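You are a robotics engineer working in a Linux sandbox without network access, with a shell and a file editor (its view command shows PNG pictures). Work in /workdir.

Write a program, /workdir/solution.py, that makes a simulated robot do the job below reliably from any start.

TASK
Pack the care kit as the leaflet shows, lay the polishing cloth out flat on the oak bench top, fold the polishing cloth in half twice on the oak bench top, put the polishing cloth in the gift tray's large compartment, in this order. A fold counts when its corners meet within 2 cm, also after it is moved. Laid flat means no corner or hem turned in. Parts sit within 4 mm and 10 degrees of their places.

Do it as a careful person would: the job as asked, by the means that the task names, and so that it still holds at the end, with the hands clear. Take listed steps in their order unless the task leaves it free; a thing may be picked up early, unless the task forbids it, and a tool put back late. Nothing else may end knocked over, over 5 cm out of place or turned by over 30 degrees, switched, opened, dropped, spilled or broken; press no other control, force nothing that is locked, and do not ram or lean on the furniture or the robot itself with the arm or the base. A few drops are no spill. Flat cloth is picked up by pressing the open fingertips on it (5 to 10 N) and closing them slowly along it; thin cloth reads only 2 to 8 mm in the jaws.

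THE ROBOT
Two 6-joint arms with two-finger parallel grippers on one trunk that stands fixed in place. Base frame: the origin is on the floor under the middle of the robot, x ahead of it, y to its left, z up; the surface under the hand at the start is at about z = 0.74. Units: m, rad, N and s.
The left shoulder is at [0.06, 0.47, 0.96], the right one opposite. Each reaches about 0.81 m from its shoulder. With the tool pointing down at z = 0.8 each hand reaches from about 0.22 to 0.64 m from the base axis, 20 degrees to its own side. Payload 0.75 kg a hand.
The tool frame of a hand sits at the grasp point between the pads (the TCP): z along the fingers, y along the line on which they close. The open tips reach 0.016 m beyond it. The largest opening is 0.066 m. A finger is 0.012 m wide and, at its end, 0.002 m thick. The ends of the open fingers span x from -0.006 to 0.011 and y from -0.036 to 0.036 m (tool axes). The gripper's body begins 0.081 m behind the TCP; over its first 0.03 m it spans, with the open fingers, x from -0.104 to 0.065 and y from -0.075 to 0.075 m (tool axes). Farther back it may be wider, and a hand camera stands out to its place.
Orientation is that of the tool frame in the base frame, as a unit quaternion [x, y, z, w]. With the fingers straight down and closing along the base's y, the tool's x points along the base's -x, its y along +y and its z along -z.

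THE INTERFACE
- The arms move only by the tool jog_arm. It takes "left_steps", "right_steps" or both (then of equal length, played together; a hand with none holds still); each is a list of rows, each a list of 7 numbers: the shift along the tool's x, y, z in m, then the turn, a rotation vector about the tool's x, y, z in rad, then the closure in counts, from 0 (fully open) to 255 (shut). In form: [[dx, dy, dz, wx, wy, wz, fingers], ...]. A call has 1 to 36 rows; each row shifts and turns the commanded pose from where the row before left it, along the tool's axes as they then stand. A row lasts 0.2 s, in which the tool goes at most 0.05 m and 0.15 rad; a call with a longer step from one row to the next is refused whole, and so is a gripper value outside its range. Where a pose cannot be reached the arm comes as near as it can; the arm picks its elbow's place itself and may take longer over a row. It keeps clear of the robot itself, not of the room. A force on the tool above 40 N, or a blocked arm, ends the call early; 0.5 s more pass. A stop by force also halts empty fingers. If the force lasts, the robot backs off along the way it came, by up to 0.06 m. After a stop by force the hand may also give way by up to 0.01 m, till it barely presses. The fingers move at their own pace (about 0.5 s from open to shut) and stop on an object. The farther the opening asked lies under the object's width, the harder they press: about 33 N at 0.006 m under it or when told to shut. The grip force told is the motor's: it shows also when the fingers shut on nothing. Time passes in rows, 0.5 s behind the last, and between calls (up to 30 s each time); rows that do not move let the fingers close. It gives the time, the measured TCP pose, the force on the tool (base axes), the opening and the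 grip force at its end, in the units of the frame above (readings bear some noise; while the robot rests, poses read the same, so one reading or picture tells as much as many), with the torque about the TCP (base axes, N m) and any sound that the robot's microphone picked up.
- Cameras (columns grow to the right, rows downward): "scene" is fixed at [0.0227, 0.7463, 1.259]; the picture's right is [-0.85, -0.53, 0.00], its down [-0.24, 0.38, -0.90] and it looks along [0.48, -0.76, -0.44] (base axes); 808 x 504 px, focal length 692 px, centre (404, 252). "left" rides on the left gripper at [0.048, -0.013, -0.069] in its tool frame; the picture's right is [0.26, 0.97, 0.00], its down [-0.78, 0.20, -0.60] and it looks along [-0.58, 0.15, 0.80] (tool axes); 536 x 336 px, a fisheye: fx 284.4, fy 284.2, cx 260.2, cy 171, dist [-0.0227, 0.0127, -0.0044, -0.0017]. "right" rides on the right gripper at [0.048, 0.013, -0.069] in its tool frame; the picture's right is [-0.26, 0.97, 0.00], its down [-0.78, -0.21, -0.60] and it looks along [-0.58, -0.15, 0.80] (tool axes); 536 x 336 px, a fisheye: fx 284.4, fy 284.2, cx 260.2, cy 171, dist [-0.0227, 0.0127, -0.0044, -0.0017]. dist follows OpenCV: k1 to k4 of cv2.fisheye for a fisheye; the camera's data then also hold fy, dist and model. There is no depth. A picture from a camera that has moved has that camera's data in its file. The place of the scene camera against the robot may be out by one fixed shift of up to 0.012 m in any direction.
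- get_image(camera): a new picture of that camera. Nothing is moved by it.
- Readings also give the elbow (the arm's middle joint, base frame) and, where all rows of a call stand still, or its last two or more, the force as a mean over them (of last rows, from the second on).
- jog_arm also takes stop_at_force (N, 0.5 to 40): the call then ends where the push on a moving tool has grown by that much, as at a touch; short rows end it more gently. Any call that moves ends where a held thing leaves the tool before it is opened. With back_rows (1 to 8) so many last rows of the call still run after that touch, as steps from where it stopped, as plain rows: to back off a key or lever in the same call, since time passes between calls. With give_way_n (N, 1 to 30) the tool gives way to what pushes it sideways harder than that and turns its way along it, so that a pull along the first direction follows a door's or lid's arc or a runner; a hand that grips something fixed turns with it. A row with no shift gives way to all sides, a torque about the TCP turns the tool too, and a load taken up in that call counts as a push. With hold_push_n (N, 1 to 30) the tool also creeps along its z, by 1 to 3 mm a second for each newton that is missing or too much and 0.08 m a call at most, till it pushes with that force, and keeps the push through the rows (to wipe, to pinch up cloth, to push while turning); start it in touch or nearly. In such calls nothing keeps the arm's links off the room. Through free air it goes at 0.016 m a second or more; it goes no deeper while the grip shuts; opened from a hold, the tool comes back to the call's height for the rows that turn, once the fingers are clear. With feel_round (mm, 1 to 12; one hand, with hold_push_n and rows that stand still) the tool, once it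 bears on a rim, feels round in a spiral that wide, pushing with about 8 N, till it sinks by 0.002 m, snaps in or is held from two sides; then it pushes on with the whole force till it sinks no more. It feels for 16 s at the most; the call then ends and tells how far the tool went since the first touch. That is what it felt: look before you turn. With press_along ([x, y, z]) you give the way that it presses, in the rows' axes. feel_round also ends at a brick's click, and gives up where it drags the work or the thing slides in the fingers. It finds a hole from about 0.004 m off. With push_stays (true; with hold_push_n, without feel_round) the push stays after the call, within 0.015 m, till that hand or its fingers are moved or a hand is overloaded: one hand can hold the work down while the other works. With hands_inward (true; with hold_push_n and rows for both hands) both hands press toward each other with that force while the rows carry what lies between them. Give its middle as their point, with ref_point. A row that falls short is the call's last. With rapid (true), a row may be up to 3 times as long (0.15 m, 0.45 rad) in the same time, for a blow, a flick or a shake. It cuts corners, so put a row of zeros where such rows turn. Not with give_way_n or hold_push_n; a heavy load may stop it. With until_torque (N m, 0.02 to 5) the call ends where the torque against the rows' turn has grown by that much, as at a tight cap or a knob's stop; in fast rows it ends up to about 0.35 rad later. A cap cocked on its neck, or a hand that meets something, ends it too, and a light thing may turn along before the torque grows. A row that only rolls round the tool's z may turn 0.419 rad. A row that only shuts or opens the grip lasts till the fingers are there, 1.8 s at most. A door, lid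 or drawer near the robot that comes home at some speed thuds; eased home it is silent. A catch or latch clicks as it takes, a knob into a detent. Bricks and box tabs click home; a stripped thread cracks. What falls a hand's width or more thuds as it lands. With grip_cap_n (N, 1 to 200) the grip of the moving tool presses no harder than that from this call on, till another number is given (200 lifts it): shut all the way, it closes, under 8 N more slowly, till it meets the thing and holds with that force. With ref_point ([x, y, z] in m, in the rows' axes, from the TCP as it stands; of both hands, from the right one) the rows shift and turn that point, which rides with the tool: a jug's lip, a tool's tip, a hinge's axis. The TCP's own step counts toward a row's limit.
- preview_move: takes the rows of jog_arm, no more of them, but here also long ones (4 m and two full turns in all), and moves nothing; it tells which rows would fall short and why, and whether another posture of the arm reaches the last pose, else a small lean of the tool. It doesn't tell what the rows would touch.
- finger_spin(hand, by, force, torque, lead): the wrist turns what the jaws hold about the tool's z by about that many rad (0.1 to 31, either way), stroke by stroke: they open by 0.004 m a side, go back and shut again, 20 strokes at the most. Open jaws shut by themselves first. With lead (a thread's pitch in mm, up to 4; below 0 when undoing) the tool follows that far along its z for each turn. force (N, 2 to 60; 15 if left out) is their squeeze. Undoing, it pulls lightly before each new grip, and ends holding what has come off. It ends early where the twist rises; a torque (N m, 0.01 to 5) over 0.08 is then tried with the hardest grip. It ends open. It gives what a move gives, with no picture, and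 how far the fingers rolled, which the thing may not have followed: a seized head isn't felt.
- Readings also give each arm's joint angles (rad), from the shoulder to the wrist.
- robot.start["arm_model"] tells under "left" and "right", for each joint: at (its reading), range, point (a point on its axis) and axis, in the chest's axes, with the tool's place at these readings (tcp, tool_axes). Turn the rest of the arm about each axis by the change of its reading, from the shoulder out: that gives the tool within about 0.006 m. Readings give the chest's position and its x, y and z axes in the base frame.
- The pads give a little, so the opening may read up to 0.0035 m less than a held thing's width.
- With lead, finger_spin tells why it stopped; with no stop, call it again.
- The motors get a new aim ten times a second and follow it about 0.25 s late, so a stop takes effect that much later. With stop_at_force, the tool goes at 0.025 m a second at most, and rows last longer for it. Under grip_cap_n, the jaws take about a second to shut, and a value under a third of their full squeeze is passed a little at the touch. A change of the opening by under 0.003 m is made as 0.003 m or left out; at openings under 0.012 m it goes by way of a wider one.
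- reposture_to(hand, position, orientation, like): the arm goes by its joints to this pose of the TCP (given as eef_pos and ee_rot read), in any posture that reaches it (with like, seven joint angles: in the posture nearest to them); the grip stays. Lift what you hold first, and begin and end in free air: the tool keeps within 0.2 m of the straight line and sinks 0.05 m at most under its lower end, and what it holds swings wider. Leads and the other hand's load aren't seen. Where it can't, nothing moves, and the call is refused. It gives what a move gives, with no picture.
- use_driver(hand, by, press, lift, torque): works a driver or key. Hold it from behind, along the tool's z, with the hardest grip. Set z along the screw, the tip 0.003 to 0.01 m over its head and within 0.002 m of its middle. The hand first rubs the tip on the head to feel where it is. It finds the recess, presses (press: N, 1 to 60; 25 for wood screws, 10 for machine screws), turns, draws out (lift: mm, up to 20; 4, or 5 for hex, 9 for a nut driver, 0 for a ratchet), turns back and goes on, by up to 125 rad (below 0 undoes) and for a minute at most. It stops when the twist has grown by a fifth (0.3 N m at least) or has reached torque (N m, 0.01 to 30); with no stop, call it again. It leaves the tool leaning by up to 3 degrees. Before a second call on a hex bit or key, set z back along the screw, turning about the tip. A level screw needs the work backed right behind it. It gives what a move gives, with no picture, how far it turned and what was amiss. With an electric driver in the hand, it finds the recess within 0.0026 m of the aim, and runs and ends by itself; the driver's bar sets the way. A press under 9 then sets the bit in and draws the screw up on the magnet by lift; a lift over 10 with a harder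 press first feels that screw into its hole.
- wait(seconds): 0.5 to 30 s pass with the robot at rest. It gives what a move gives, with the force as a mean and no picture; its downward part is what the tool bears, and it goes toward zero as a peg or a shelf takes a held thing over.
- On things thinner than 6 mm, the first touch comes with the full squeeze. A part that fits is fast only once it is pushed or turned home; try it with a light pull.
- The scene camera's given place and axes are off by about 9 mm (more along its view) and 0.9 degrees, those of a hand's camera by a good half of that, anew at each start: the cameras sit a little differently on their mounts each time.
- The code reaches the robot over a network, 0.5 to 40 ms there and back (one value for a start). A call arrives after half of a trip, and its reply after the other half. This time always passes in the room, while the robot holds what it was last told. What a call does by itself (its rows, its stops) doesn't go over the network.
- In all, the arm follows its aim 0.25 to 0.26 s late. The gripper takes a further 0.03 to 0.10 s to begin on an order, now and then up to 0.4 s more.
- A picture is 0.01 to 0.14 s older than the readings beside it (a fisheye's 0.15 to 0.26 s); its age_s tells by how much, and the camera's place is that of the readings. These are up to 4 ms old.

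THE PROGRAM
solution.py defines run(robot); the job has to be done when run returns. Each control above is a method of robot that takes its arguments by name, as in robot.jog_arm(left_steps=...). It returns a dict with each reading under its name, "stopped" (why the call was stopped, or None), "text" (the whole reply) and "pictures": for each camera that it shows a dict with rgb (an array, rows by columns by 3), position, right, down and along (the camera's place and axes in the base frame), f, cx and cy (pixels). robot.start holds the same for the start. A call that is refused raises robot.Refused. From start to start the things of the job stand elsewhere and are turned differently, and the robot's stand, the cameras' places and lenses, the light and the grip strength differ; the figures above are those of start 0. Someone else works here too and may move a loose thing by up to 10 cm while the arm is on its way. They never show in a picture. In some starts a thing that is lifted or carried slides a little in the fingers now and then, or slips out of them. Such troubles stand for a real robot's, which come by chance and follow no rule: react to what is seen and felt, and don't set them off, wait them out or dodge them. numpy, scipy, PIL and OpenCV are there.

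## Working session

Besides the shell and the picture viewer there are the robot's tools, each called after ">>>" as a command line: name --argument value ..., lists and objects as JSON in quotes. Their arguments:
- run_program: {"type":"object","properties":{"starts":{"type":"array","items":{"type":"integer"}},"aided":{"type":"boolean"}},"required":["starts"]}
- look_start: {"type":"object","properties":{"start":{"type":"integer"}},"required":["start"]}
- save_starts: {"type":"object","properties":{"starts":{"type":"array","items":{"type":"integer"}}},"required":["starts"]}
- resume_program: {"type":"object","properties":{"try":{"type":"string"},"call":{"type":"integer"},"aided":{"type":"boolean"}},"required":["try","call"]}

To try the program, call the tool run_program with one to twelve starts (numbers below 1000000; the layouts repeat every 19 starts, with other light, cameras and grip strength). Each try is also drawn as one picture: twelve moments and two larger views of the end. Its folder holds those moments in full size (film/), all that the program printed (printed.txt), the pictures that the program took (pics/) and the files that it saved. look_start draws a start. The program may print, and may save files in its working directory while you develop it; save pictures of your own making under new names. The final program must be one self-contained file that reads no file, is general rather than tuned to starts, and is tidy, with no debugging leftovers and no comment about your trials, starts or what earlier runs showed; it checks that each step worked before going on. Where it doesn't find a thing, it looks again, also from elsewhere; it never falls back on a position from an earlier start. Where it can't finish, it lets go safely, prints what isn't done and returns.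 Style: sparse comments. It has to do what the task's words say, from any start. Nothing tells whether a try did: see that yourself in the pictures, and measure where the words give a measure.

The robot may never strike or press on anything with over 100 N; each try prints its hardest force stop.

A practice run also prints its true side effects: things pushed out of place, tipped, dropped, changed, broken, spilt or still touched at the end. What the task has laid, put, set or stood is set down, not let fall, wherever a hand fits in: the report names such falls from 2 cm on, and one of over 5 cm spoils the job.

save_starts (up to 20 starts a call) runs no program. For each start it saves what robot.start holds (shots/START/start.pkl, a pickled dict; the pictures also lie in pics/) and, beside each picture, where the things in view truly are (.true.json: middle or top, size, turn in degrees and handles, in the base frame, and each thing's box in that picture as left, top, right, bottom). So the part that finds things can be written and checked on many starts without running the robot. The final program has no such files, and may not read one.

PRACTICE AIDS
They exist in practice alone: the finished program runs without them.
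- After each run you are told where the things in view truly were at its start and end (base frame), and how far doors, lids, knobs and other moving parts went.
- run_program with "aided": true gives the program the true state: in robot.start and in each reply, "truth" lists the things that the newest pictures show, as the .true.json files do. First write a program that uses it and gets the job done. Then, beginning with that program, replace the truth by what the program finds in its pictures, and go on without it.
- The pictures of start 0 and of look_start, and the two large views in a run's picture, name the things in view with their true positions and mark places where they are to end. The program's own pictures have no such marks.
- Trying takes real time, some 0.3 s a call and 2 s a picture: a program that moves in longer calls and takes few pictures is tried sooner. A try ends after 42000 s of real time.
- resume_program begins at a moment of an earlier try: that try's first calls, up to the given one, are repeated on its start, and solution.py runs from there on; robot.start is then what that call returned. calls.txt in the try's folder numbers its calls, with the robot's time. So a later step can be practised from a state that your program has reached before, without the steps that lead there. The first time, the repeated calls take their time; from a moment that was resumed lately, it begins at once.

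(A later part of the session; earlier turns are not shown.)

```bash
cd /workdir; cat src/m_folds.py src/n_job.py; cat dev/x_cloth.py
```

```text
class Folder(Spreader):
    """Folds the flat cloth twice and lays it in the tray."""
    TWIST, SPAN = 0.2, 0.04

    def axes(self, outline):
        ahead = heading(outline.yaw())
        return ahead, np.cross(UP, ahead) * self.side

    def shift(self, outline, to, slack=0.012):
        """Slides the folded cloth to a place and squares it there."""
        for _ in range(4):
            if norm(to - outline.centre) < slack and abs(outline.yaw()) < 0.08:
                return outline
            self.turn(outline, to, -outline.yaw())
            outline = self.see(0.25)
        raise Trouble("the cloth does not slide to its place")

    def take_midline(self, outline):
        """Pinches both ends of the line that halves the cloth, a hand at each."""
        rig, helper, main, (ahead, out) = self.rig, self.helper, self.main, self.axes(outline)

        def place(arm):
            way = out if arm is main else -out
            return outline.hem((outline.corner(ahead, way) + outline.corner(-ahead, way)) / 2, way) - 0.02 * way
        facing = self.side_by_side({arm: (place(arm), bearing(out) + self.side * self.TWIST) for arm in (helper, main)}, self.SPAN, 0.2)
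        for arm in facing:
            self.recheck(arm, outline)
        rig.move({arm: [tip_pose(place(arm), h, R) for h in (0.05, 0.016)] for arm, R in facing.items()}, 0.08, opening=self.SPAN, trust=1)
        rig.move({arm: [tip_pose(place(arm), 0.003, R)] for arm, R in facing.items()}, 0.04, trust=0)
        self.press(main, [(main.aim(), self.SPAN)] * 4, 5)
        for arm in facing:
            self.gather(arm)
        self.lift(helper, main, rise=0.02, still=2)
        if not (self.holds(helper) and self.holds(main)):
            self.let_go(helper, main, opening=0.025)
            raise Trouble("the cloth cannot be pinched")

    def first_fold(self, outline):
        """Lets the cloth hang doubled from its middle line, and draws it onto the bench with the fold toward the tray."""
        self.take_midline(outline)
        holds = {arm: (at(arm.tips(), 0), arm.aim()[1]) for arm in self.rig.arms}
        middle, end = at(self.helper.tips() + self.main.tips(), 0) / 2, self.spot(0.155, 0.045)
        start = end + 0.18 * self.out

        def pose(arm, place, height, share, lean=0.0):
            (tips, R), turn = holds[arm], rz(-share * (self.side * math.pi / 2 + outline.yaw()))
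            R = rot(np.cross(self.out, UP) * lean) @ turn @ blend(R, downward(bearing(-R[:, 0])), share)
            return self.over(arm, place + turn @ (tips - middle), height, R)
        up = [(middle, 0.15, 0)] + [(middle + t * (start - middle), 0.16, t) for t in (0.25, 0.5, 0.75, 1)]
        down = [(start + t * (end - start), height, 1, lean) for t, height, lean in
                ((0, 0.135, 0), (0.17, 0.112, 0), (0.42, 0.072, 0.06), (0.67, 0.04, 0.18), (0.88, 0.022, 0.3), (1, 0.014, 0.3))]
        for marks, still in (([(middle, 0.09, 0)], 2), (up, 5), (down, 0)):
            self.rig.move({arm: [pose(arm, *mark) for mark in marks] for arm in holds}, 0.1, still=still)
        self.let_go(*holds, opening=0.025)
        self.last_seen, self.tail = end + 0.07 * self.out, self.out

    def take_fold(self, arm, outline, place, inward):
        """Slips one finger under a folded edge and shuts the jaws; gives how far in they hold."""
        R = downward(wrap(2 * bearing(inward) + math.pi) / 2, 0.6, bearing(inward))
        for bite in (0.008, 0.013, 0.018):
            self.hover(arm, outline.hem(place(), -inward), R, 0.04)
            self.recheck(arm, outline)
            edge = outline.hem(place(), -inward)
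            self.rig.move({arm: [finger_pose(edge - 0.014 * inward, h, R, 0.04) for h in (0.04, 0.014)]}, 0.08, trust=1)
            self.rig.move({arm: [finger_pose(edge - 0.014 * inward, 0.001, R, 0.04)]}, 0.04, trust=0)
            steps = [(-0.014, 0.04), *np.linspace((-0.014, 0.04), (bite, 0.04), 5),
                     *np.linspace((bite, 0.04), (bite + 0.004, 0), 8)] + [(bite + 0.004, 0)] * 2
            self.press(arm, [(finger_pose(edge + depth * inward, 0.001, R, width), width) for depth, width in steps], 3)
            if self.holds(arm):
                return bite + 0.002
            self.let_go(arm, opening=0.02)
        raise Trouble("the cloth cannot be taken by its fold")

    def take_end(self, outline):
        """One hand raises the strip's near end at the fold; a finger of the other runs under it to the free corners."""
        rig, helper, main, (ahead, out) = self.rig, self.helper, self.main, self.axes(outline)
        rig.park(main)
        depth = self.take_fold(helper, outline, lambda: outline.corner(-ahead, -out) + 0.014 * ahead, out)
        hold, R = at(helper.tips(), 0), downward(bearing(ahead), 0.9, bearing(out))
        rig.move({helper: [self.over(helper, hold + 0.005 * out, 0.044, R)]}, 0.08, still=1, trust=1)
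        rig.move({helper: [self.over(helper, hold + 0.009 * out, 0.055, R)]}, 0.08, still=1)
        entry = outline.hem(hold + 0.042 * out, -ahead)
        R = rot(np.cross(UP, out) * 0.45) @ downward(bearing(-out), 0.72, bearing(ahead))
        rig.go(main, main.solve(*finger_pose(outline.corner(-ahead, out), 0.05, R, 0.05)), 0.05, alone=False, still=1)
        outline.refresh(rig.look(main))
        clamp = outline.corner(-ahead, out) - 0.027 * out + 0.017 * ahead
        rig.move({main: [finger_pose(entry - 0.015 * ahead, h, R, 0.05) for h in (0.025, 0.014)]}, 0.08, trust=1)
        rig.move({main: [finger_pose(p, 0.007, R, 0.05) for p in (entry - 0.015 * ahead, entry + 0.018 * ahead, clamp)]}, 0.04, still=1)
        rig.play({main: self.rows(main, [(finger_pose(clamp, 0.007, R, w), w) for w in np.r_[np.linspace(0.05, 0, 10), 0, 0]])})
        if not (self.holds(helper) and self.holds(main)):
            self.let_go(helper, main, opening=0.025, rise=0.04)
            raise Trouble("the strip's end cannot be taken")
        return depth

    def second_fold(self, outline):
        """Turns the strip's near end over onto its far one, which the lift draws into the reach of both hands."""
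        outline = self.shift(outline, self.spot(0.475 - self.origin[0], 0.146))
        rig, helper, main, before, (ahead, out) = self.rig, self.helper, self.main, copy.copy(outline), self.axes(outline)
        goals = {helper: before.corner(ahead, -out) + self.take_end(outline) * out, main: before.corner(ahead, out) - 0.021 * out}

        def facing(arm, share):
            def curve(*values):
                return np.interp(share, (0.1, 0.3, 0.5, 1), values)
            if arm is main:
                R = downward(bearing(-out), curve(0.7, 0.3, 0, -0.7), bearing(ahead))
                return rot(np.cross(UP, out) * curve(0.2, 0.15, 0.3, 0.3)) @ R
            R = downward(0, curve(0.9, 0.75, 0.55, 0.55), bearing(self.out))
            return rz(-0.3 * self.side * share) @ R @ rz(self.side * min(1.9, 2.5 * share))

        def raised(arm, far, height, share):
            top = goals[arm] + (max(self.front + 0.062, 0.29) - goals[arm][0]) * ahead
            return self.over(arm, arm.tips() + far * (top - arm.tips()), height, facing(arm, share))

        def swung(arm, turn):
            radius = 0.117 - 0.012 * math.sin(turn)
            place = moved(goals[arm] + (radius * math.cos(turn) - 0.14) * ahead)
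            return self.over(arm, place, 0.013 + radius * math.sin(turn), facing(arm, 1 - turn / math.pi))
        rig.move({arm: [raised(arm, *mark) for mark in ((0.2, 0.053, 0.1), (0.7, 0.12, 0.3), (1, 0.175, 0.5))] for arm in goals}, 0.1, still=2)
        for turns in ((1.5, 1.0), (0.65, 0.3, 0.0)):
            moved = before.slide([rig.look(arm) for arm in goals], ahead, 0.07, 0.23)
            rig.move({arm: [swung(arm, turn) for turn in turns] for arm in goals}, 0.1, still=1)
        rig.play({arm: self.rows(arm, [((p + (arm is main) * R[:, 1] * np.sign(R[2, 1]) * w / 2, R), w) for w in (0.009, 0.018)])
                  for arm in goals for p, R in [arm.aim()]}, trust=0)
        rig.move({arm: [(p + far * (1 if arm is main else 0.3) * ahead + rise * UP, R)
                        for far, rise in ((0.015, 0.004), (0.032, 0.012), (0.036, 0.06))]
                  for arm in goals for p, R in [arm.aim()]}, 0.05)
        self.last_seen, self.tail = moved(before.centre + 0.07 * ahead), unit(ahead + out)

    def stow(self, outline):
        """Turns the packet's last fold toward the tray, and draws it by that fold into the large compartment."""
        self.turn(outline, self.spot(0.14, 0.23), self.side * math.pi / 2 - outline.yaw())
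        outline = self.see(0.2)
        arm, (ahead, out) = self.main, self.axes(outline)
        self.take_fold(arm, outline, lambda: outline.centre - 0.07 * out, out)
        middle, inward = at(self.tray.world([-0.034, 0, 0]), 0), -rz(self.tray.yaw) @ self.out
        start, first, last = at(arm.tips(), 0), arm.aim()[1], downward(self.tray.yaw)
        middle = middle + (start - outline.centre) @ ahead * heading(self.tray.yaw)
        marks = ((start + 0.02 * inward, 0.04, 0.2), (middle - 0.14 * inward, 0.065, 0.6), (middle - 0.06 * inward, 0.065, 1),
                 (middle + 0.02 * inward, 0.05, 1), (middle + 0.05 * inward, 0.016, 1))
        self.rig.move({arm: [self.over(arm, place, height, blend(first, last, t)) for place, height, t in marks]}, 0.1, trust=1)
        self.let_go(arm, opening=0.03, rise=0.09)
        self.last_seen = middle

    def pat(self, outline):
        """Pats down the loose corners of the packet in the tray."""
        arm, (ahead, out) = self.main, self.axes(outline)
        corner, way = outline.corner(-ahead, out), unit(out - ahead)
        R = self.stance(arm, [corner - 0.016 * way], [bearing(way) + k * math.pi for k in (1, 0)], 0.006, 0.4, 0.014)
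        self.hover(arm, corner - 0.026 * way, R, 0.006)
        self.rig.move({arm: [tip_pose(corner - 0.026 * way, 0.04, R)]}, 0.08, trust=1, still=1)
        self.rig.move({arm: [tip_pose(corner - inset * way, h, R) for inset, h in ((0.018, 0.022), (0.016, 0.008))]}, 0.04, trust=0, still=10)
        self.lift(arm)


class Job:
    """The steps of the task, in their order."""

    def __init__(self, rig):
        self.rig = rig
        self.tray, self.views = survey(rig)
        bench = Bench(self.views, self.tray)
        rig.room.update(bench.solids)
        self.basket = self.find_basket()
        rig.room["basket"] = self.basket.solids()
        self.folder = Folder(rig, self.tray, bench, self.basket, 1 if self.basket.place[1] > self.tray.place[1] else -1)
        self.packer = Packer(rig, self.tray, bench, self.folder.helper)

    def find_basket(self):
        views = self.views
        for ahead in (0.38, 0.32, 0.35):
            cloth = Outline(views[-12:], BENCH_Z + 0.02)
            basket = Basket.find(views, cloth.centre) if cloth.share >= 0.04 else None
            if basket:
                return basket
            views = sweep(self.rig, ahead)
        raise Trouble("the basket with the cloth was not found")

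    def pack(self):
        self.packer.pack(self.views)

    def fold(self):
        folder = self.folder
        folder.last_seen = folder.see_basket().place
        for remaining in range(3, -1, -1):
            try:
                folder.first_fold(folder.spread())
                folder.second_fold(folder.see(0.25))
                return folder.stow(folder.see(0.2))
            except Trouble:
                if not remaining:
                    raise
                folder.recover()

    def tidy(self):
        self.folder.move_basket(self.basket)

    def clear_hands(self):
        for action in (self.packer.free_hand, self.folder.recover, *(functools.partial(self.rig.park, arm) for arm in self.rig.arms)):
                action()


def run(robot):
    try:
        job = Job(Rig(robot))
    except Exception as error:
        print("Nothing is done:", error)
        return
    for name, step in (("packing the care kit", job.pack), ("folding and stowing the cloth", job.fold),
                       ("putting the basket back", job.tidy)):
        try:
            step()
        except Exception as error:
            print(f"Not done: {name} ({error})")
        job.clear_hands()
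import sys; sys.path[:0]=['/workdir/dev']
from tracer import *
import glob
trace(Folder,'see see_basket draw_out take_middle trail lay turn tow open_out spread recover take_hem take_midline first_fold take_end second_fold take_fold stow smooth pat',saving=('see',))
_see=Folder.see
def see(s,*a,**k):
    if G.rec.clock>LIMIT and G.rec.tag in ('spread','open_out'): raise SystemError('time')
    return _see(s,*a,**k)
Folder.see=see; LIMIT=480
def C(): return np.array(truth('polishing cloth')['own_corners'])+G.off
_pinch=Folder.pinch
def pinch(s,arm,*a):
    r=_pinch(s,arm,*a); s.rig.look(arm); c=C()-arm.tips(); log('pinch',arm.side,r,'%.1f'%(arm.width*1000),mm(min(c,key=norm))); return r
Folder.pinch=pinch
_grip=Rig.grip
def grip(s,arms,*a,**k):
    if G.rec.tag in ('first_fold','second_fold'): s.look(s.right); log('release',*[mm(x.tips()-[0,0,.74]) for x in arms],cloth())
    _grip(s,arms,*a,**k)
Rig.grip=grip
_play=Rig.play
def play(s,rows,*a,**k):
    if G.rec.tag=='second_fold' and len(rows)==2 and len(rows[s.left])==2: s.look(s.right); log('release',*[mm(x.tips()-[0,0,.74]) for x in rows],cloth())
    _play(s,rows,*a,**k)
Rig.play=play
def at_state(robot,run):
    d='%s_start%d'%(run,start_no()); t=robot.start['clock']
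    N=[int(re.search(r'state(\d+)',p).group(1)) for p in glob.glob('/workdir/runs/%s/state*.pkl'%d)]
    T=[(int(l.split()[0]),float(l.split()[1])) for l in open('/workdir/runs/%s/calls.txt'%d) if l[0].isdigit()]
    return resume(robot,d,min((abs(c-t),n) for n,c in T if n in N)[1])
def pairs(t='F1'):
    c=C(); b=min(([c[0]-c[1],c[3]-c[2]],[c[0]-c[3],c[1]-c[2]]),key=lambda r:max(map(norm,r))); log(t,mm(b)); return max(map(norm,b))
def f2(t='F2'):
    c=C(); c=c[np.argsort(c[:,2])]; d=max(norm((a-b)[:2]) for a in c for b in c); log(t,mm(c[1:]-c[0]),mm(d),mm(max(norm(a-b) for a in c for b in c))); return d
def setup(robot):
    rig=Rig(begin(robot)); tray,bench,basket=cached(rig)
    rig.room['parts']=[Solid(tray.pocket(n)+UP*h/2,np.eye(3),(0,0,h/2),rad) for n,rad,h in zip(Tray.POCKETS,(.01,.022,.015,.025,.01),(.064,.048,.076,.046,.064))]
    f=Folder(rig,tray,bench,basket,-1); G.ctx=dict(f=f,home=basket,quiet=('basket','walls')); f.last_seen=basket.place
    return f
def variant():
    n=int(open('/workdir/tmp/n').read()); open('/workdir/tmp/n','w').write(str(n+1)); return eval(open('/workdir/tmp/v').read())[n]
#MAIN
@guarded
def run(robot):
    f=setup(robot)
    for _ in range(4):
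        try:
            f.first_fold(f.spread())
            o=f.see(.25)
            if pairs()>.04: return
            f.second_fold(o)
            o=f.see(.2); f2()
            f.stow(o); o=f.see(.2,.748); f2('IN'); f.pat(o); f.see(.2,.748); f2('IN'); return
        except Trouble as e: log('TROUBLE',e); f.recover()
```

```bash
cd /workdir; cat src/l_folder.py
```

```text
class Hands:
    """The ways in which the hands take hold of cloth."""

    def __init__(self, rig):
        self.rig = rig

    def stances(self, arm, places, yaws, opening, give=0.0, floor=0.0, twist=0.0):
        """Orientations, the best first, with which both fingertips can stand on the bench at the places."""
        options = [(0.5 * k + 1.5 * abs(turn) + abs(lean), yaw + turn, lean) for k, yaw in enumerate(yaws)
                   for turn in np.arange(-give, give + 0.01, 0.2) for lean in np.arange(-0.6, 0.91, 0.1)]
        for _, yaw, lean in sorted(options):
            R = downward(yaw, lean)
            poses = [tip_pose(place, floor + height, R @ rz(-k * twist)) for k, place in enumerate(places)
                     for height in (0.0, 0.03, 0.065)]
            joints = [arm.solve(*pose, 0.008) for pose in poses]
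            if all(q is not None and q[4] > 0.12 for q in joints) and all(
                    self.rig.hand_gap(pose, opening, touch=("bench",)) > 0.007 for pose in poses):
                yield R

    def stance(self, *args, **options):
        for found in self.stances(*args, **options):
            return found
        raise Trouble("the hand has no room at the cloth")

    def side_by_side(self, holds, opening, give):
        """Brings both hands over their places, as upright and as near to their yaws as leaves room between them."""
        def options(arm):
            place, yaw = holds[arm]
            return [(norm(rotvec(downward(yaw).T @ R) * (1, 1, 2)) ** 2, R, [arm.solve(*tip_pose(place, h, R)) for h in (0, 0.065)])
                    for R in self.stances(arm, [place], [yaw], opening, give)]
        first, second = holds
        for a, b in sorted(itertools.product(options(first), options(second)), key=lambda pair: pair[0][0] + pair[1][0]):
            if all(self.rig.apart(first, p, q) > 0.016 for p, q in itertools.product(a[2], b[2])):
                facing = {first: a[1], second: b[1]}
                self.rig.park(second)
                for arm, R in facing.items():
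                    self.hover(arm, holds[arm][0], R, 0.05, alone=False)
                return facing
        raise Trouble("the hands have no room side by side")

    def hover(self, arm, place, R, opening=OPEN, floor=0.0, alone=True):
        self.rig.go(arm, arm.solve(*tip_pose(place, floor + 0.065, R)), opening, alone=alone, still=1)

    def touch(self, arm, place, R, opening, floor=0.0):
        self.rig.move({arm: [tip_pose(place, floor + h, R) for h in (0.05, 0.016)]}, 0.08, opening=opening, trust=1)
        self.rig.move({arm: [tip_pose(place, floor + 0.003, R)]}, 0.04, trust=0)

    def recheck(self, arm, outline):
        if not outline.refresh(self.rig.look(arm)):
            raise Trouble("the cloth has moved")

    @staticmethod
    def rows(arm, steps):
        rows = [arm.row(q, opening) for pose, opening in steps for q in [arm.solve(*pose)] if q is not None]
        if not rows:
            raise Trouble("a pose is out of reach")
        return rows

    def press(self, arm, steps, force):
        """Runs steps of pose and opening while the fingertips bear on the bench."""
        self.rig.push(arm, self.rows(arm, steps), force)

    def gather(self, arm, drift=0 * UP, force=5):
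        """Shuts the fingers along the bench, the one toward `drift` staying put."""
        (p, R), opening = arm.aim(), arm.opening
        widths = [opening] * 2 + list(np.linspace(opening, 0, 2 + round(opening / 0.0055))) + [0, 0]
        self.press(arm, [((p + drift * (opening - width) / 2, R), width) for width in widths], force)
        arm.opening = 0.0

    def pinch(self, arm, drift=0 * UP, force=5):
        """Gathers cloth between the fingers and tries the hold with a short lift."""
        self.gather(arm, drift, force)
        with contextlib.suppress(Stopped):
            self.lift(arm, rise=0.018, still=2)
            return self.holds(arm)
        return False

    @staticmethod
    def holds(arm):
        return 0.0009 < arm.width < 0.025

    def let_go(self, *arms, opening=0.04, rise=0.07):
        self.rig.grip(arms, opening, 3)
        self.lift(*arms, rise=rise)

    def lift(self, *arms, rise=0.07, **options):
        poses = {arm: (arm.aim()[0] + rise * UP, arm.aim()[1]) for arm in arms}
        self.rig.move({arm: [(p, arm.leaning(p, R, 0.004))] for arm, (p, R) in poses.items()}, 0.12, **options)

    @staticmethod
    def over(arm, place, height, R):
        return tip_pose(place, height, arm.leaning(at(place, BENCH_Z + TIP + height), R))

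    def smooth(self, arm, corner, way, floor=0.0):
        """Brushes out over a corner that stands up or is turned in, and presses it down."""
        start, end = corner - 0.06 * way, corner - 0.014 * way
        R = self.stance(arm, [start, end], [bearing(way) + k * math.pi / 2 for k in (0, 2, 1, 3)], 0.012, 0.4)
        self.hover(arm, start, R, 0.012)
        self.rig.move({arm: [tip_pose(start, floor + 0.018, R)]}, 0.08, trust=1)
        self.rig.move({arm: [tip_pose(start + t * (end - start), floor + h, R) for t, h in ((0.1, 0.007), (1, 0.005))]}, 0.05, trust=0)
        self.press(arm, [(tip_pose(end, floor + 0.002, R), 0.012)] * 4, 2)
        self.lift(arm)

    def drag(self, arm, start, end, twist=0.0):
        """Slides the cloth with the fingertips pressed on it."""
        yaw = bearing(start - arm.chain.shoulder) - twist / 2
        R = self.stance(arm, [start, end], [yaw, yaw + math.pi / 2, yaw - math.pi / 2], 0.012, 0.4, twist=twist)
        self.hover(arm, start, R, 0.012)
        self.touch(arm, start, R, 0.012)
        shares = np.r_[0, np.linspace(0, 1, int(norm(end - start) / 0.012) + 3), 1]
        self.press(arm, [(tip_pose(start + t * (end - start), 0.003, R @ rz(-t * twist)), 0.012) for t in shares], 2)
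        self.lift(arm)


class Spreader(Hands):
    """Takes the cloth from its basket and lays it out flat beside the tray."""
    AHEAD, PATIENCE = heading(0), 1200

    def __init__(self, rig, tray, bench, basket, side):
        super().__init__(rig)
        self.tray, self.basket, self.side, self.out = tray, basket, side, heading(side * math.pi / 2)
        self.main = rig.left if side > 0 else rig.right
        self.helper, self.wall, self.front = rig.other(self.main), side * bench.sides[side], bench.front
        self.origin = (max(bench.front, 0.24) + 0.008) * self.AHEAD + (tray.footprint() @ self.out[:2]).max() * self.out
        self.home = self.last_seen = self.spot(0.148, 0.172)
        self.tail, self.deadline = -self.AHEAD, None

    def spot(self, ahead, aside):
        """A place, measured from where the tray's side meets the bench's front edge."""
        return self.origin + ahead * self.AHEAD + aside * self.out

    def views(self, place, distance=0.4, ways=((0.0, 0.1),)):
        """Pictures of a place, slanted in those of the given ways that the arm can manage."""
        arm, ray, views = self.main, unit([-0.42, 0.05 * self.side, 0.9]), []
        for toward, slant in ways:
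            with contextlib.suppress(Trouble):
                q = viewpoint(self.rig, arm, at(place, BENCH_Z), distance, toward, slant, 0.4 * (toward - self.side), ray)
                self.rig.go(arm, q, OPEN, still=1)
                views.append(self.rig.look(arm))
        return views or sweep(self.rig, 0.32)

    def see(self, distance=0.4, z=BENCH_Z + 0.002):
        self.rig.park(self.helper)
        ways = (1.3, 0.45), (0, -0.1), (-1.3, 0.45)
        views = self.views(self.last_seen, distance, ways)
        outline = Outline(views, z)
        if outline.share < 0.04:
            outline = Outline(sweep(self.rig, 0.32), z)
            if outline.share >= 0.04:
                views = self.views(outline.centre, distance, ways)
                outline = Outline(views, z)
        for _ in range(3):
            if len(outline.hidden) > 10:
                views += self.views(outline.hidden[len(outline.hidden) // 2], distance)
                outline = Outline(views, z)
        if outline.share < 0.04:
            raise Trouble("the cloth is nowhere to be seen")
        self.last_seen = outline.centre
        return outline

    def see_basket(self):
        near, facing = self.basket.place, self.basket.yaw
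        basket = Basket.find(self.views(near, 0.4, ((1.0, 0.45), (-0.5, 0.2))), near, facing)
        if basket is None:
            views = sweep(self.rig, 0.38)
            for ahead, aside in itertools.product((0.2, 0.42), (0.2, 0.42)):
                basket = basket or Basket.find(views, self.spot(ahead, aside), facing)
        if basket is None:
            raise Trouble("the basket is nowhere to be seen")
        self.basket, self.rig.room["basket"] = basket, basket.solids()
        return basket

    def move_basket(self, goal):
        """Slides the basket by its near wall; turns it where there is room."""
        def hold(place, yaw):
            return self.over(arm, place - Basket.RIM.mean() * heading(yaw), 0.035, downward(yaw - self.side * math.pi / 2))
        arm = self.main
        for _ in range(5):
            basket = self.see_basket()
            if norm(basket.place - goal.place) < 0.015 and abs(basket.yaw - goal.yaw) < 0.12:
                return
            p, R = hold(basket.place, basket.yaw)
            self.rig.go(arm, arm.solve(p - 0.06 * R[:, 2], R), 0.03)
            self.rig.move({arm: [(p, R)]}, 0.08)
            self.rig.grip([arm], 0.0, 4)
            if self.holds(arm):
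                path = []
                for t in np.linspace(0, 1, 7)[1:]:
                    step = Basket(basket.place + t * (goal.place - basket.place), basket.yaw + t * (goal.yaw - basket.yaw))
                    excess = (step.footprint() @ self.out[:2]).max() + 0.012 - self.wall
                    path.append(hold(step.place - (t < 1) * max(0.0, excess) * self.out, step.yaw))
                with contextlib.suppress(Stopped):
                    self.rig.move({arm: path}, 0.08)
                yaw = bearing(-arm.pose()[1][:, 0]) + self.side * math.pi / 2
                self.basket = Basket(at(arm.tips(), 0) + Basket.RIM.mean() * heading(yaw), yaw)
                self.rig.room["basket"] = self.basket.solids()
            self.rig.grip([arm], 0.024, 3)
            self.lift(arm, rise=0.06)
        raise Trouble("the basket cannot be moved")

    def draw_out(self):
        """Pinches the cloth at the basket's wall and draws it over that wall, so that two corners trail behind."""
        arm, leave = self.main, -self.out
        self.move_basket(Basket(self.spot(0.19, 0.49), 0.0))
        middle, R = self.basket.place - 0.02 * self.AHEAD, downward(bearing(leave), 0.4)
        for depth in (0.06, 0.05, 0.04):
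            self.hover(arm, middle + depth * leave, R, 0.04, 0.03)
            self.touch(arm, middle + depth * leave, R, 0.04, 0.007)
            if self.pinch(arm):
                self.last_seen, self.tail = middle + 0.3 * leave, -leave
                path = (0.06, 0.13), (0.135, 0.14), (0.24, 0.1), (0.33, 0.08), (0.395, 0.05)
                self.rig.move({arm: [self.over(arm, middle + far * leave, height, R) for far, height in path]}, 0.1)
                self.let_go(arm, rise=0.09)
                return self.see_basket()
            self.let_go(arm)
        raise Trouble("the cloth cannot be pinched in the basket")

    def turn(self, outline, to, by):
        """Slides and turns the cloth under the open fingertips."""
        arm, yaw = self.main, bearing(outline.centre - self.main.chain.shoulder) - by / 2
        self.hover(arm, outline.centre, downward(yaw))
        self.touch(arm, outline.centre, downward(yaw), OPEN)
        count = int(max(abs(by) / 0.09, norm(to - outline.centre) / 0.012)) + 3
        self.press(arm, [(tip_pose(outline.centre + t * (to - outline.centre), 0.003, downward(yaw + t * by)), OPEN)
                         for t in np.r_[0, np.linspace(0, 1, count), 1]], 3)
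        self.lift(arm)
        self.last_seen, self.tail = to, rz(0.8 * by) @ self.tail

    def take_middle(self, place, floor):
        """Pinches the cloth with both fingers on it, at a place or as near to it as there is room."""
        arm, yaw = self.main, -self.side * math.pi / 2
        for step, way in itertools.product((0.0, 0.015, 0.03), np.arange(4) * math.pi / 2):
            for R in self.stances(arm, [place + step * heading(way)], [yaw, 0.0], 0.04, 0.8, floor):
                self.hover(arm, place + step * heading(way), R, 0.04, 0.03)
                self.touch(arm, place + step * heading(way), R, 0.04, floor + 0.002)
                if self.pinch(arm):
                    return
                raise Trouble("the cloth cannot be pinched")
        raise Trouble("the hand has no room at the cloth")

    def make_way(self, poses):
        """Moves the helping hand, with its hold on the cloth, as little as leaves the other one room for some poses."""
        arm, rig, joints = self.helper, self.rig, [self.main.solve(*pose) for pose in poses]

        def clear(q):
            return min(rig.apart(arm, q, other) for other in joints) > 0.02 and norm(arm.pose(q)[0] - poses[0][0]) > 0.11
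        if clear(arm.goal):
            return
        options = itertools.product(np.arange(0, 0.15, 0.02), (0.03, 0.05, 0.07, 0.1), (0.4, 0.7, 1.0))
        for aside, height, lean in sorted(options, key=lambda o: math.hypot(o[0], o[1]) + 0.02 * o[2]):
            R = rot(np.cross(self.out, UP) * lean) @ arm.upright()
            path = [(arm.aim()[0] + 0.025 * UP, arm.aim()[1]), self.over(arm, arm.tips() - aside * self.out, height, R)]
            track = arm.track([(p, arm.leaning(p, R, 0.004)) for p, R in path], pieces=6)
            if track and clear(track[-1]) and all(q[4] > 0.1 and rig.arm_gap(arm, q) > 0.008 for q in track[5:]):
                return rig.follow({arm: track}, 0.1)
        raise Trouble("the hands have no room side by side")

    def take_hem(self, arm, outline, place, inward, yaw, least=0.022, alone=True):
        """Pinches a hem with one finger on the cloth and one beside it; `place()` finds the spot in the outline."""
        def middle():
            return outline.hem(place(), -inward) + (bite - opening / 2) * inward
        for bite in least + np.array([0, 0.002, 0.005, 0.009, 0.014]):
            opening = bite + 0.007
            R = rot(np.cross(inward, UP) * 0.03) @ self.stance(arm, [middle()], [yaw], opening, 0.2)
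            if not alone:
                self.make_way([tip_pose(middle(), height, R) for height in (0.0, 0.03, 0.065)])
            self.hover(arm, middle(), R, 0.05, alone=alone)
            if not outline.refresh(self.rig.look(arm)) and alone:
                raise Trouble("the cloth has moved")
            self.touch(arm, middle(), R, opening)
            if self.pinch(arm, inward):
                return
            self.let_go(arm, opening=0.02, rise=0.03)
        raise Trouble("the cloth's hem cannot be pinched")

    def trail(self):
        """Lets the cloth hang from one hand and draws it out along the bench, away from the robot."""
        arm, start, end = self.main, self.spot(0.04, 0.12), self.spot(0.34, 0.22)
        here, R = arm.tips(), downward(bearing(end - start) - self.side * math.pi / 2)
        self.rig.move({arm: [self.over(arm, here, 0.2, arm.aim()[1]), self.over(arm, here, 0.42, arm.upright())]}, 0.18)
        self.rig.follow({arm: [arm.solve(*self.over(arm, start, 0.4, R))]}, 0.15, still=3)
        self.rig.move({arm: [self.over(arm, start + (end - start) * share, height, R)
                             for share, height in ((0, 0.28), (0.75, 0.06), (1, 0.035), (1, 0.012))]}, 0.15)
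        self.let_go(arm)
        self.last_seen, self.tail = end + 0.14 * unit(start - end), unit(start - end)

    def lay(self, width):
        """Lets the cloth hang between both hands and draws it onto the bench toward the robot."""
        a, b = (at(arm.tips(), 0) for arm in (self.helper, self.main))
        reach = max(x for x in np.arange(0, 0.33, 0.005) if norm(self.spot(x, 0.07) - at(self.helper.chain.shoulder, 0)) < 0.745)
        far, near = self.spot(reach, 0.07 + width / 2), self.spot(max(-0.025, reach - 0.3), 0.09 + width / 2)
        turn, up, down = wrap(bearing(self.out) - bearing(b - a)), {}, {}
        for arm, sign in ((self.helper, -1), (self.main, 1)):
            def pose(place, height, share=1.0, lean=0.0):
                spin = np.clip(turn, arm.goal[5] - 2.4, arm.goal[5] + 2.4)
                R = rot(np.cross(UP, sign * unit(b - a)) * 0.2) @ arm.upright()
                return self.over(arm, place, height, ry(lean) @ rz(share * spin) @ blend(arm.aim()[1], R, min(1.0, 2 * share)))
            up[arm] = []
            for t in np.linspace(0, 1, 6):
                half = sign * (t * width + (1 - t) * max(norm(b - a), 0.16)) / 2 * heading(bearing(b - a) + t * turn)
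                middle = a + unit(b - a) * max(norm(b - a), 0.16) / 2
                up[arm].append(pose((1 - t) * middle + t * (far - 0.1 * self.AHEAD) + half, min(0.32, 0.1 + 0.7 * t), t))
            up[arm].append(pose(far + half, 0.3))
            down[arm] = [pose(far + (near - far) * share + half, height, 1, 0.2 * lean) for share, height, lean in
                         ((0, 0.255, 0), (0.36, 0.15, 0), (0.72, 0.05, 0.7), (1, 0.03, 1), (1, 0.01, 1))]
        self.rig.move(up, 0.15, still=3)
        self.rig.move(down, 0.15)
        self.let_go(*down, opening=0.03)
        self.last_seen, self.tail = near + 0.12 * self.AHEAD, -self.AHEAD
        outline = self.see()
        self.tow(outline, outline.centre + (self.spot(0.36, 0) - outline.extreme(self.AHEAD)) @ self.AHEAD * self.AHEAD, -outline.yaw())

    def tow(self, outline, to, by=0.0):
        """Slides the cloth's middle to a place, pulling where the cloth swings round by about the angle wanted."""
        way, length = unit(to - outline.centre), norm(to - outline.centre)
        arms = outline.inside(0.035) - outline.centre
        arms = arms[arms @ way > 0.45 * (arms @ way).max()]
        radii, before = np.linalg.norm(arms, axis=1), np.arctan2(np.cross(way, arms)[:, 2], arms @ way)
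        turns = 2 * np.arctan(np.tan(before / 2) * np.exp(-length * radii / (radii ** 2 + 0.013 * outline.share))) - before
        best = np.argmin(np.abs(turns - by) - 1.5 * arms @ way)
        self.drag(self.main, outline.centre + arms[best], to + rz(turns[best]) @ arms[best], turns[best])
        self.last_seen, self.tail = to, rz(turns[best]) @ self.tail

    def clear_place(self, outline, to, by=0.0):
        """The nearest place for the cloth's middle that keeps it on the bench and off the tray when turned."""
        points = to + np.vstack([(outline.points - outline.centre) @ rz(t * by).T for t in (0.5, 0.75, 1)]) - self.origin
        return to + max(0.0, 0.002 - (points @ self.AHEAD).min()) * self.AHEAD + max(0.0, 0.02 - (points @ self.out).min()) * self.out

    def unroll(self, outline):
        """Draws the cloth away from where it falls short, which rolls out what is tucked under it."""
        ahead, aside = outline.shortfall()[1] @ np.column_stack([self.AHEAD, self.out])
        legs = [self.spot(0.185 - 0.04 * np.sign(ahead), 0.41), self.home + 0.005 * self.AHEAD]
        if aside > 0:
            legs = [self.spot(0.185 + 0.03 * np.sign(ahead), 0.41), self.spot(0.195 - 0.03 * np.sign(ahead), 0.19)]
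        self.tow(outline, legs[0], -outline.yaw())
        outline = self.see()
        self.tow(outline, self.clear_place(outline, legs[1], -outline.yaw()), -outline.yaw())

    def grips(self, outline):
        """The two corners, the helping hand's first, that most likely end one hem; None if there are no such."""
        def chance(pair):
            return pair[0].chance(self.tail) * pair[1].chance(self.tail) * (1 + outline.is_hem(*pair))
        pair = max((p for p in itertools.combinations(outline.corners, 2)
                    if 0.08 < norm(p[0].place - p[1].place) < 0.295 and chance(p) > 0.3), key=chance, default=None)
        return pair[::-1] if pair and np.cross(pair[0].spoke, pair[1].spoke)[2] * self.side > 0 else pair

    def open_out(self, outline):
        """Hangs the cloth from the best hold that its outline offers, and lays it down again."""
        for k in range(8):
            pair = self.grips(outline)
            if pair is None:
                break
            first, second = pair
            self.tail = unit(first.spoke + second.spoke)
            ahead, aside = (first.place - self.origin) @ np.column_stack([self.AHEAD, self.out])
            by = wrap(bearing(self.out + 0.25 * self.AHEAD) - bearing(second.place - first.place))
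            if 0.005 < ahead < 0.11 + 0.01 * k and 0.015 < aside < 0.085 + 0.01 * k and abs(by) < 0.45:
                return self.lay(self.take_pair(outline, first, second))
            by *= abs(by) > 0.35
            if outline.share > 0.62 and by:
                there = self.spot(0.19, 0.4 if (outline.centre - self.origin) @ self.out < 0.3 else 0.19)
                self.tow(outline, self.clear_place(outline, there, np.clip(by, -0.7, 0.7)), by)
            else:
                self.turn(outline, self.clear_place(outline, self.spot(0.05, 0.06) - rz(by) @ first.spoke, by), 1.1 * by)
            outline = self.see()
        place, inward = outline.straight_edge(sorted(outline.corners, key=lambda c: -c.chance(self.tail))[:2])
        self.take_hem(self.main, outline, lambda: place, inward, wrap(2 * bearing(inward) + math.pi) / 2, least=0.031)
        return self.trail()

    def take_pair(self, outline, first, second):
        """Takes a hem at both its corners; gives how far apart the hands may go."""
        width = np.clip(norm(second.place - first.place) + 0.015, 0.23, 0.268) if outline.is_hem(first, second) else 0.268
        for arm, corner, other in ((self.helper, first, second), (self.main, second, first)):
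            toward, inset = unit(other.place - corner.place), 0.02 if corner.angle > 1.25 else 0.028
            along = unit(max(corner.legs, key=lambda leg: leg @ toward) + 0.4 * toward)
            inward = np.cross(along, UP) * np.sign(np.cross(along, UP) @ sum(corner.legs))
            place = functools.partial(outline.beside, corner, inset * along)
            self.take_hem(arm, outline, place, inward, bearing(along), alone=arm is self.helper)
            width -= inset
        return width

    def spread(self):
        """Works the cloth until it lies flat, squarely in front of both hands."""
        parked, unrolled, smoothed, failures = Basket(self.spot(0.47, 0.45), 0.0), 0.0, 0, 0
        self.deadline = self.deadline or self.rig.clock + self.PATIENCE
        while self.rig.clock < self.deadline:
            outline = self.see()
            try:
                if outline.covers(self.basket.place) or outline.mask[outline.PLAN.fill(self.basket.footprint())].mean() > 0.5:
                    self.draw_out()
                elif failures % 3 == 2 or outline.mask[outline.PLAN.fill(self.basket.footprint())].mean() > 0.02:
                    self.take_middle((outline.extreme(heading(failures)) + outline.centre) / 2, 0.0)
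                    self.trail()
                elif norm(self.basket.place - parked.place) > 0.05:
                    self.move_basket(parked)
                elif (outline.extreme(-self.AHEAD) - self.origin) @ self.AHEAD < -0.004:
                    self.tow(outline, self.clear_place(outline, self.home) + 0.015 * self.AHEAD)
                elif outline.share > 0.88 and outline.curled() and smoothed < 2 - outline.flat():
                    smoothed += 1
                    for corner in outline.curled():
                        self.smooth(self.main, corner, unit(corner - outline.centre))
                elif outline.flat():
                    if norm(self.home - outline.centre - 0.12 * self.side * outline.yaw() * self.AHEAD) < 0.014 and abs(outline.yaw()) < 0.1:
                        return outline
                    if abs(outline.yaw()) > 0.3:
                        self.unroll(outline)
                    else:
                        (self.tow if norm(self.home - outline.centre) > 0.04 else self.turn)(outline, self.home, -outline.yaw())
                elif outline.share > max(0.65, unrolled + 0.02):
                    unrolled, smoothed = outline.share, min(smoothed, 1)
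                    self.unroll(outline)
                else:
                    unrolled, smoothed = 0.0, 0
                    self.open_out(outline)
                failures = 0
            except Trouble:
                failures += 1
                self.recover()
        raise Trouble("the cloth does not lie flat")

    def recover(self):
        """Sets down whatever of the cloth the hands hold and raises them."""
        for arm in (self.helper, self.main):
            with contextlib.suppress(Trouble):
                holders = [a for a in self.rig.arms if a.opening == 0 and self.holds(a)]
                if holders == [arm] and arm.tips()[2] > BENCH_Z + 0.025:
                    self.rig.park(self.rig.other(arm))
                    self.trail() if arm is self.main else self.rig.move(
                        {arm: [self.over(arm, self.spot(0.13, 0.09), height, arm.upright())
                               for height in (max(0.06, arm.tips()[2] - BENCH_Z - 0.05), 0.012)]}, 0.12)
            with contextlib.suppress(Trouble):
                if arm.opening == 0 or arm.tips()[2] < BENCH_Z + 0.05:
                    self.let_go(arm, opening=0.03)
```

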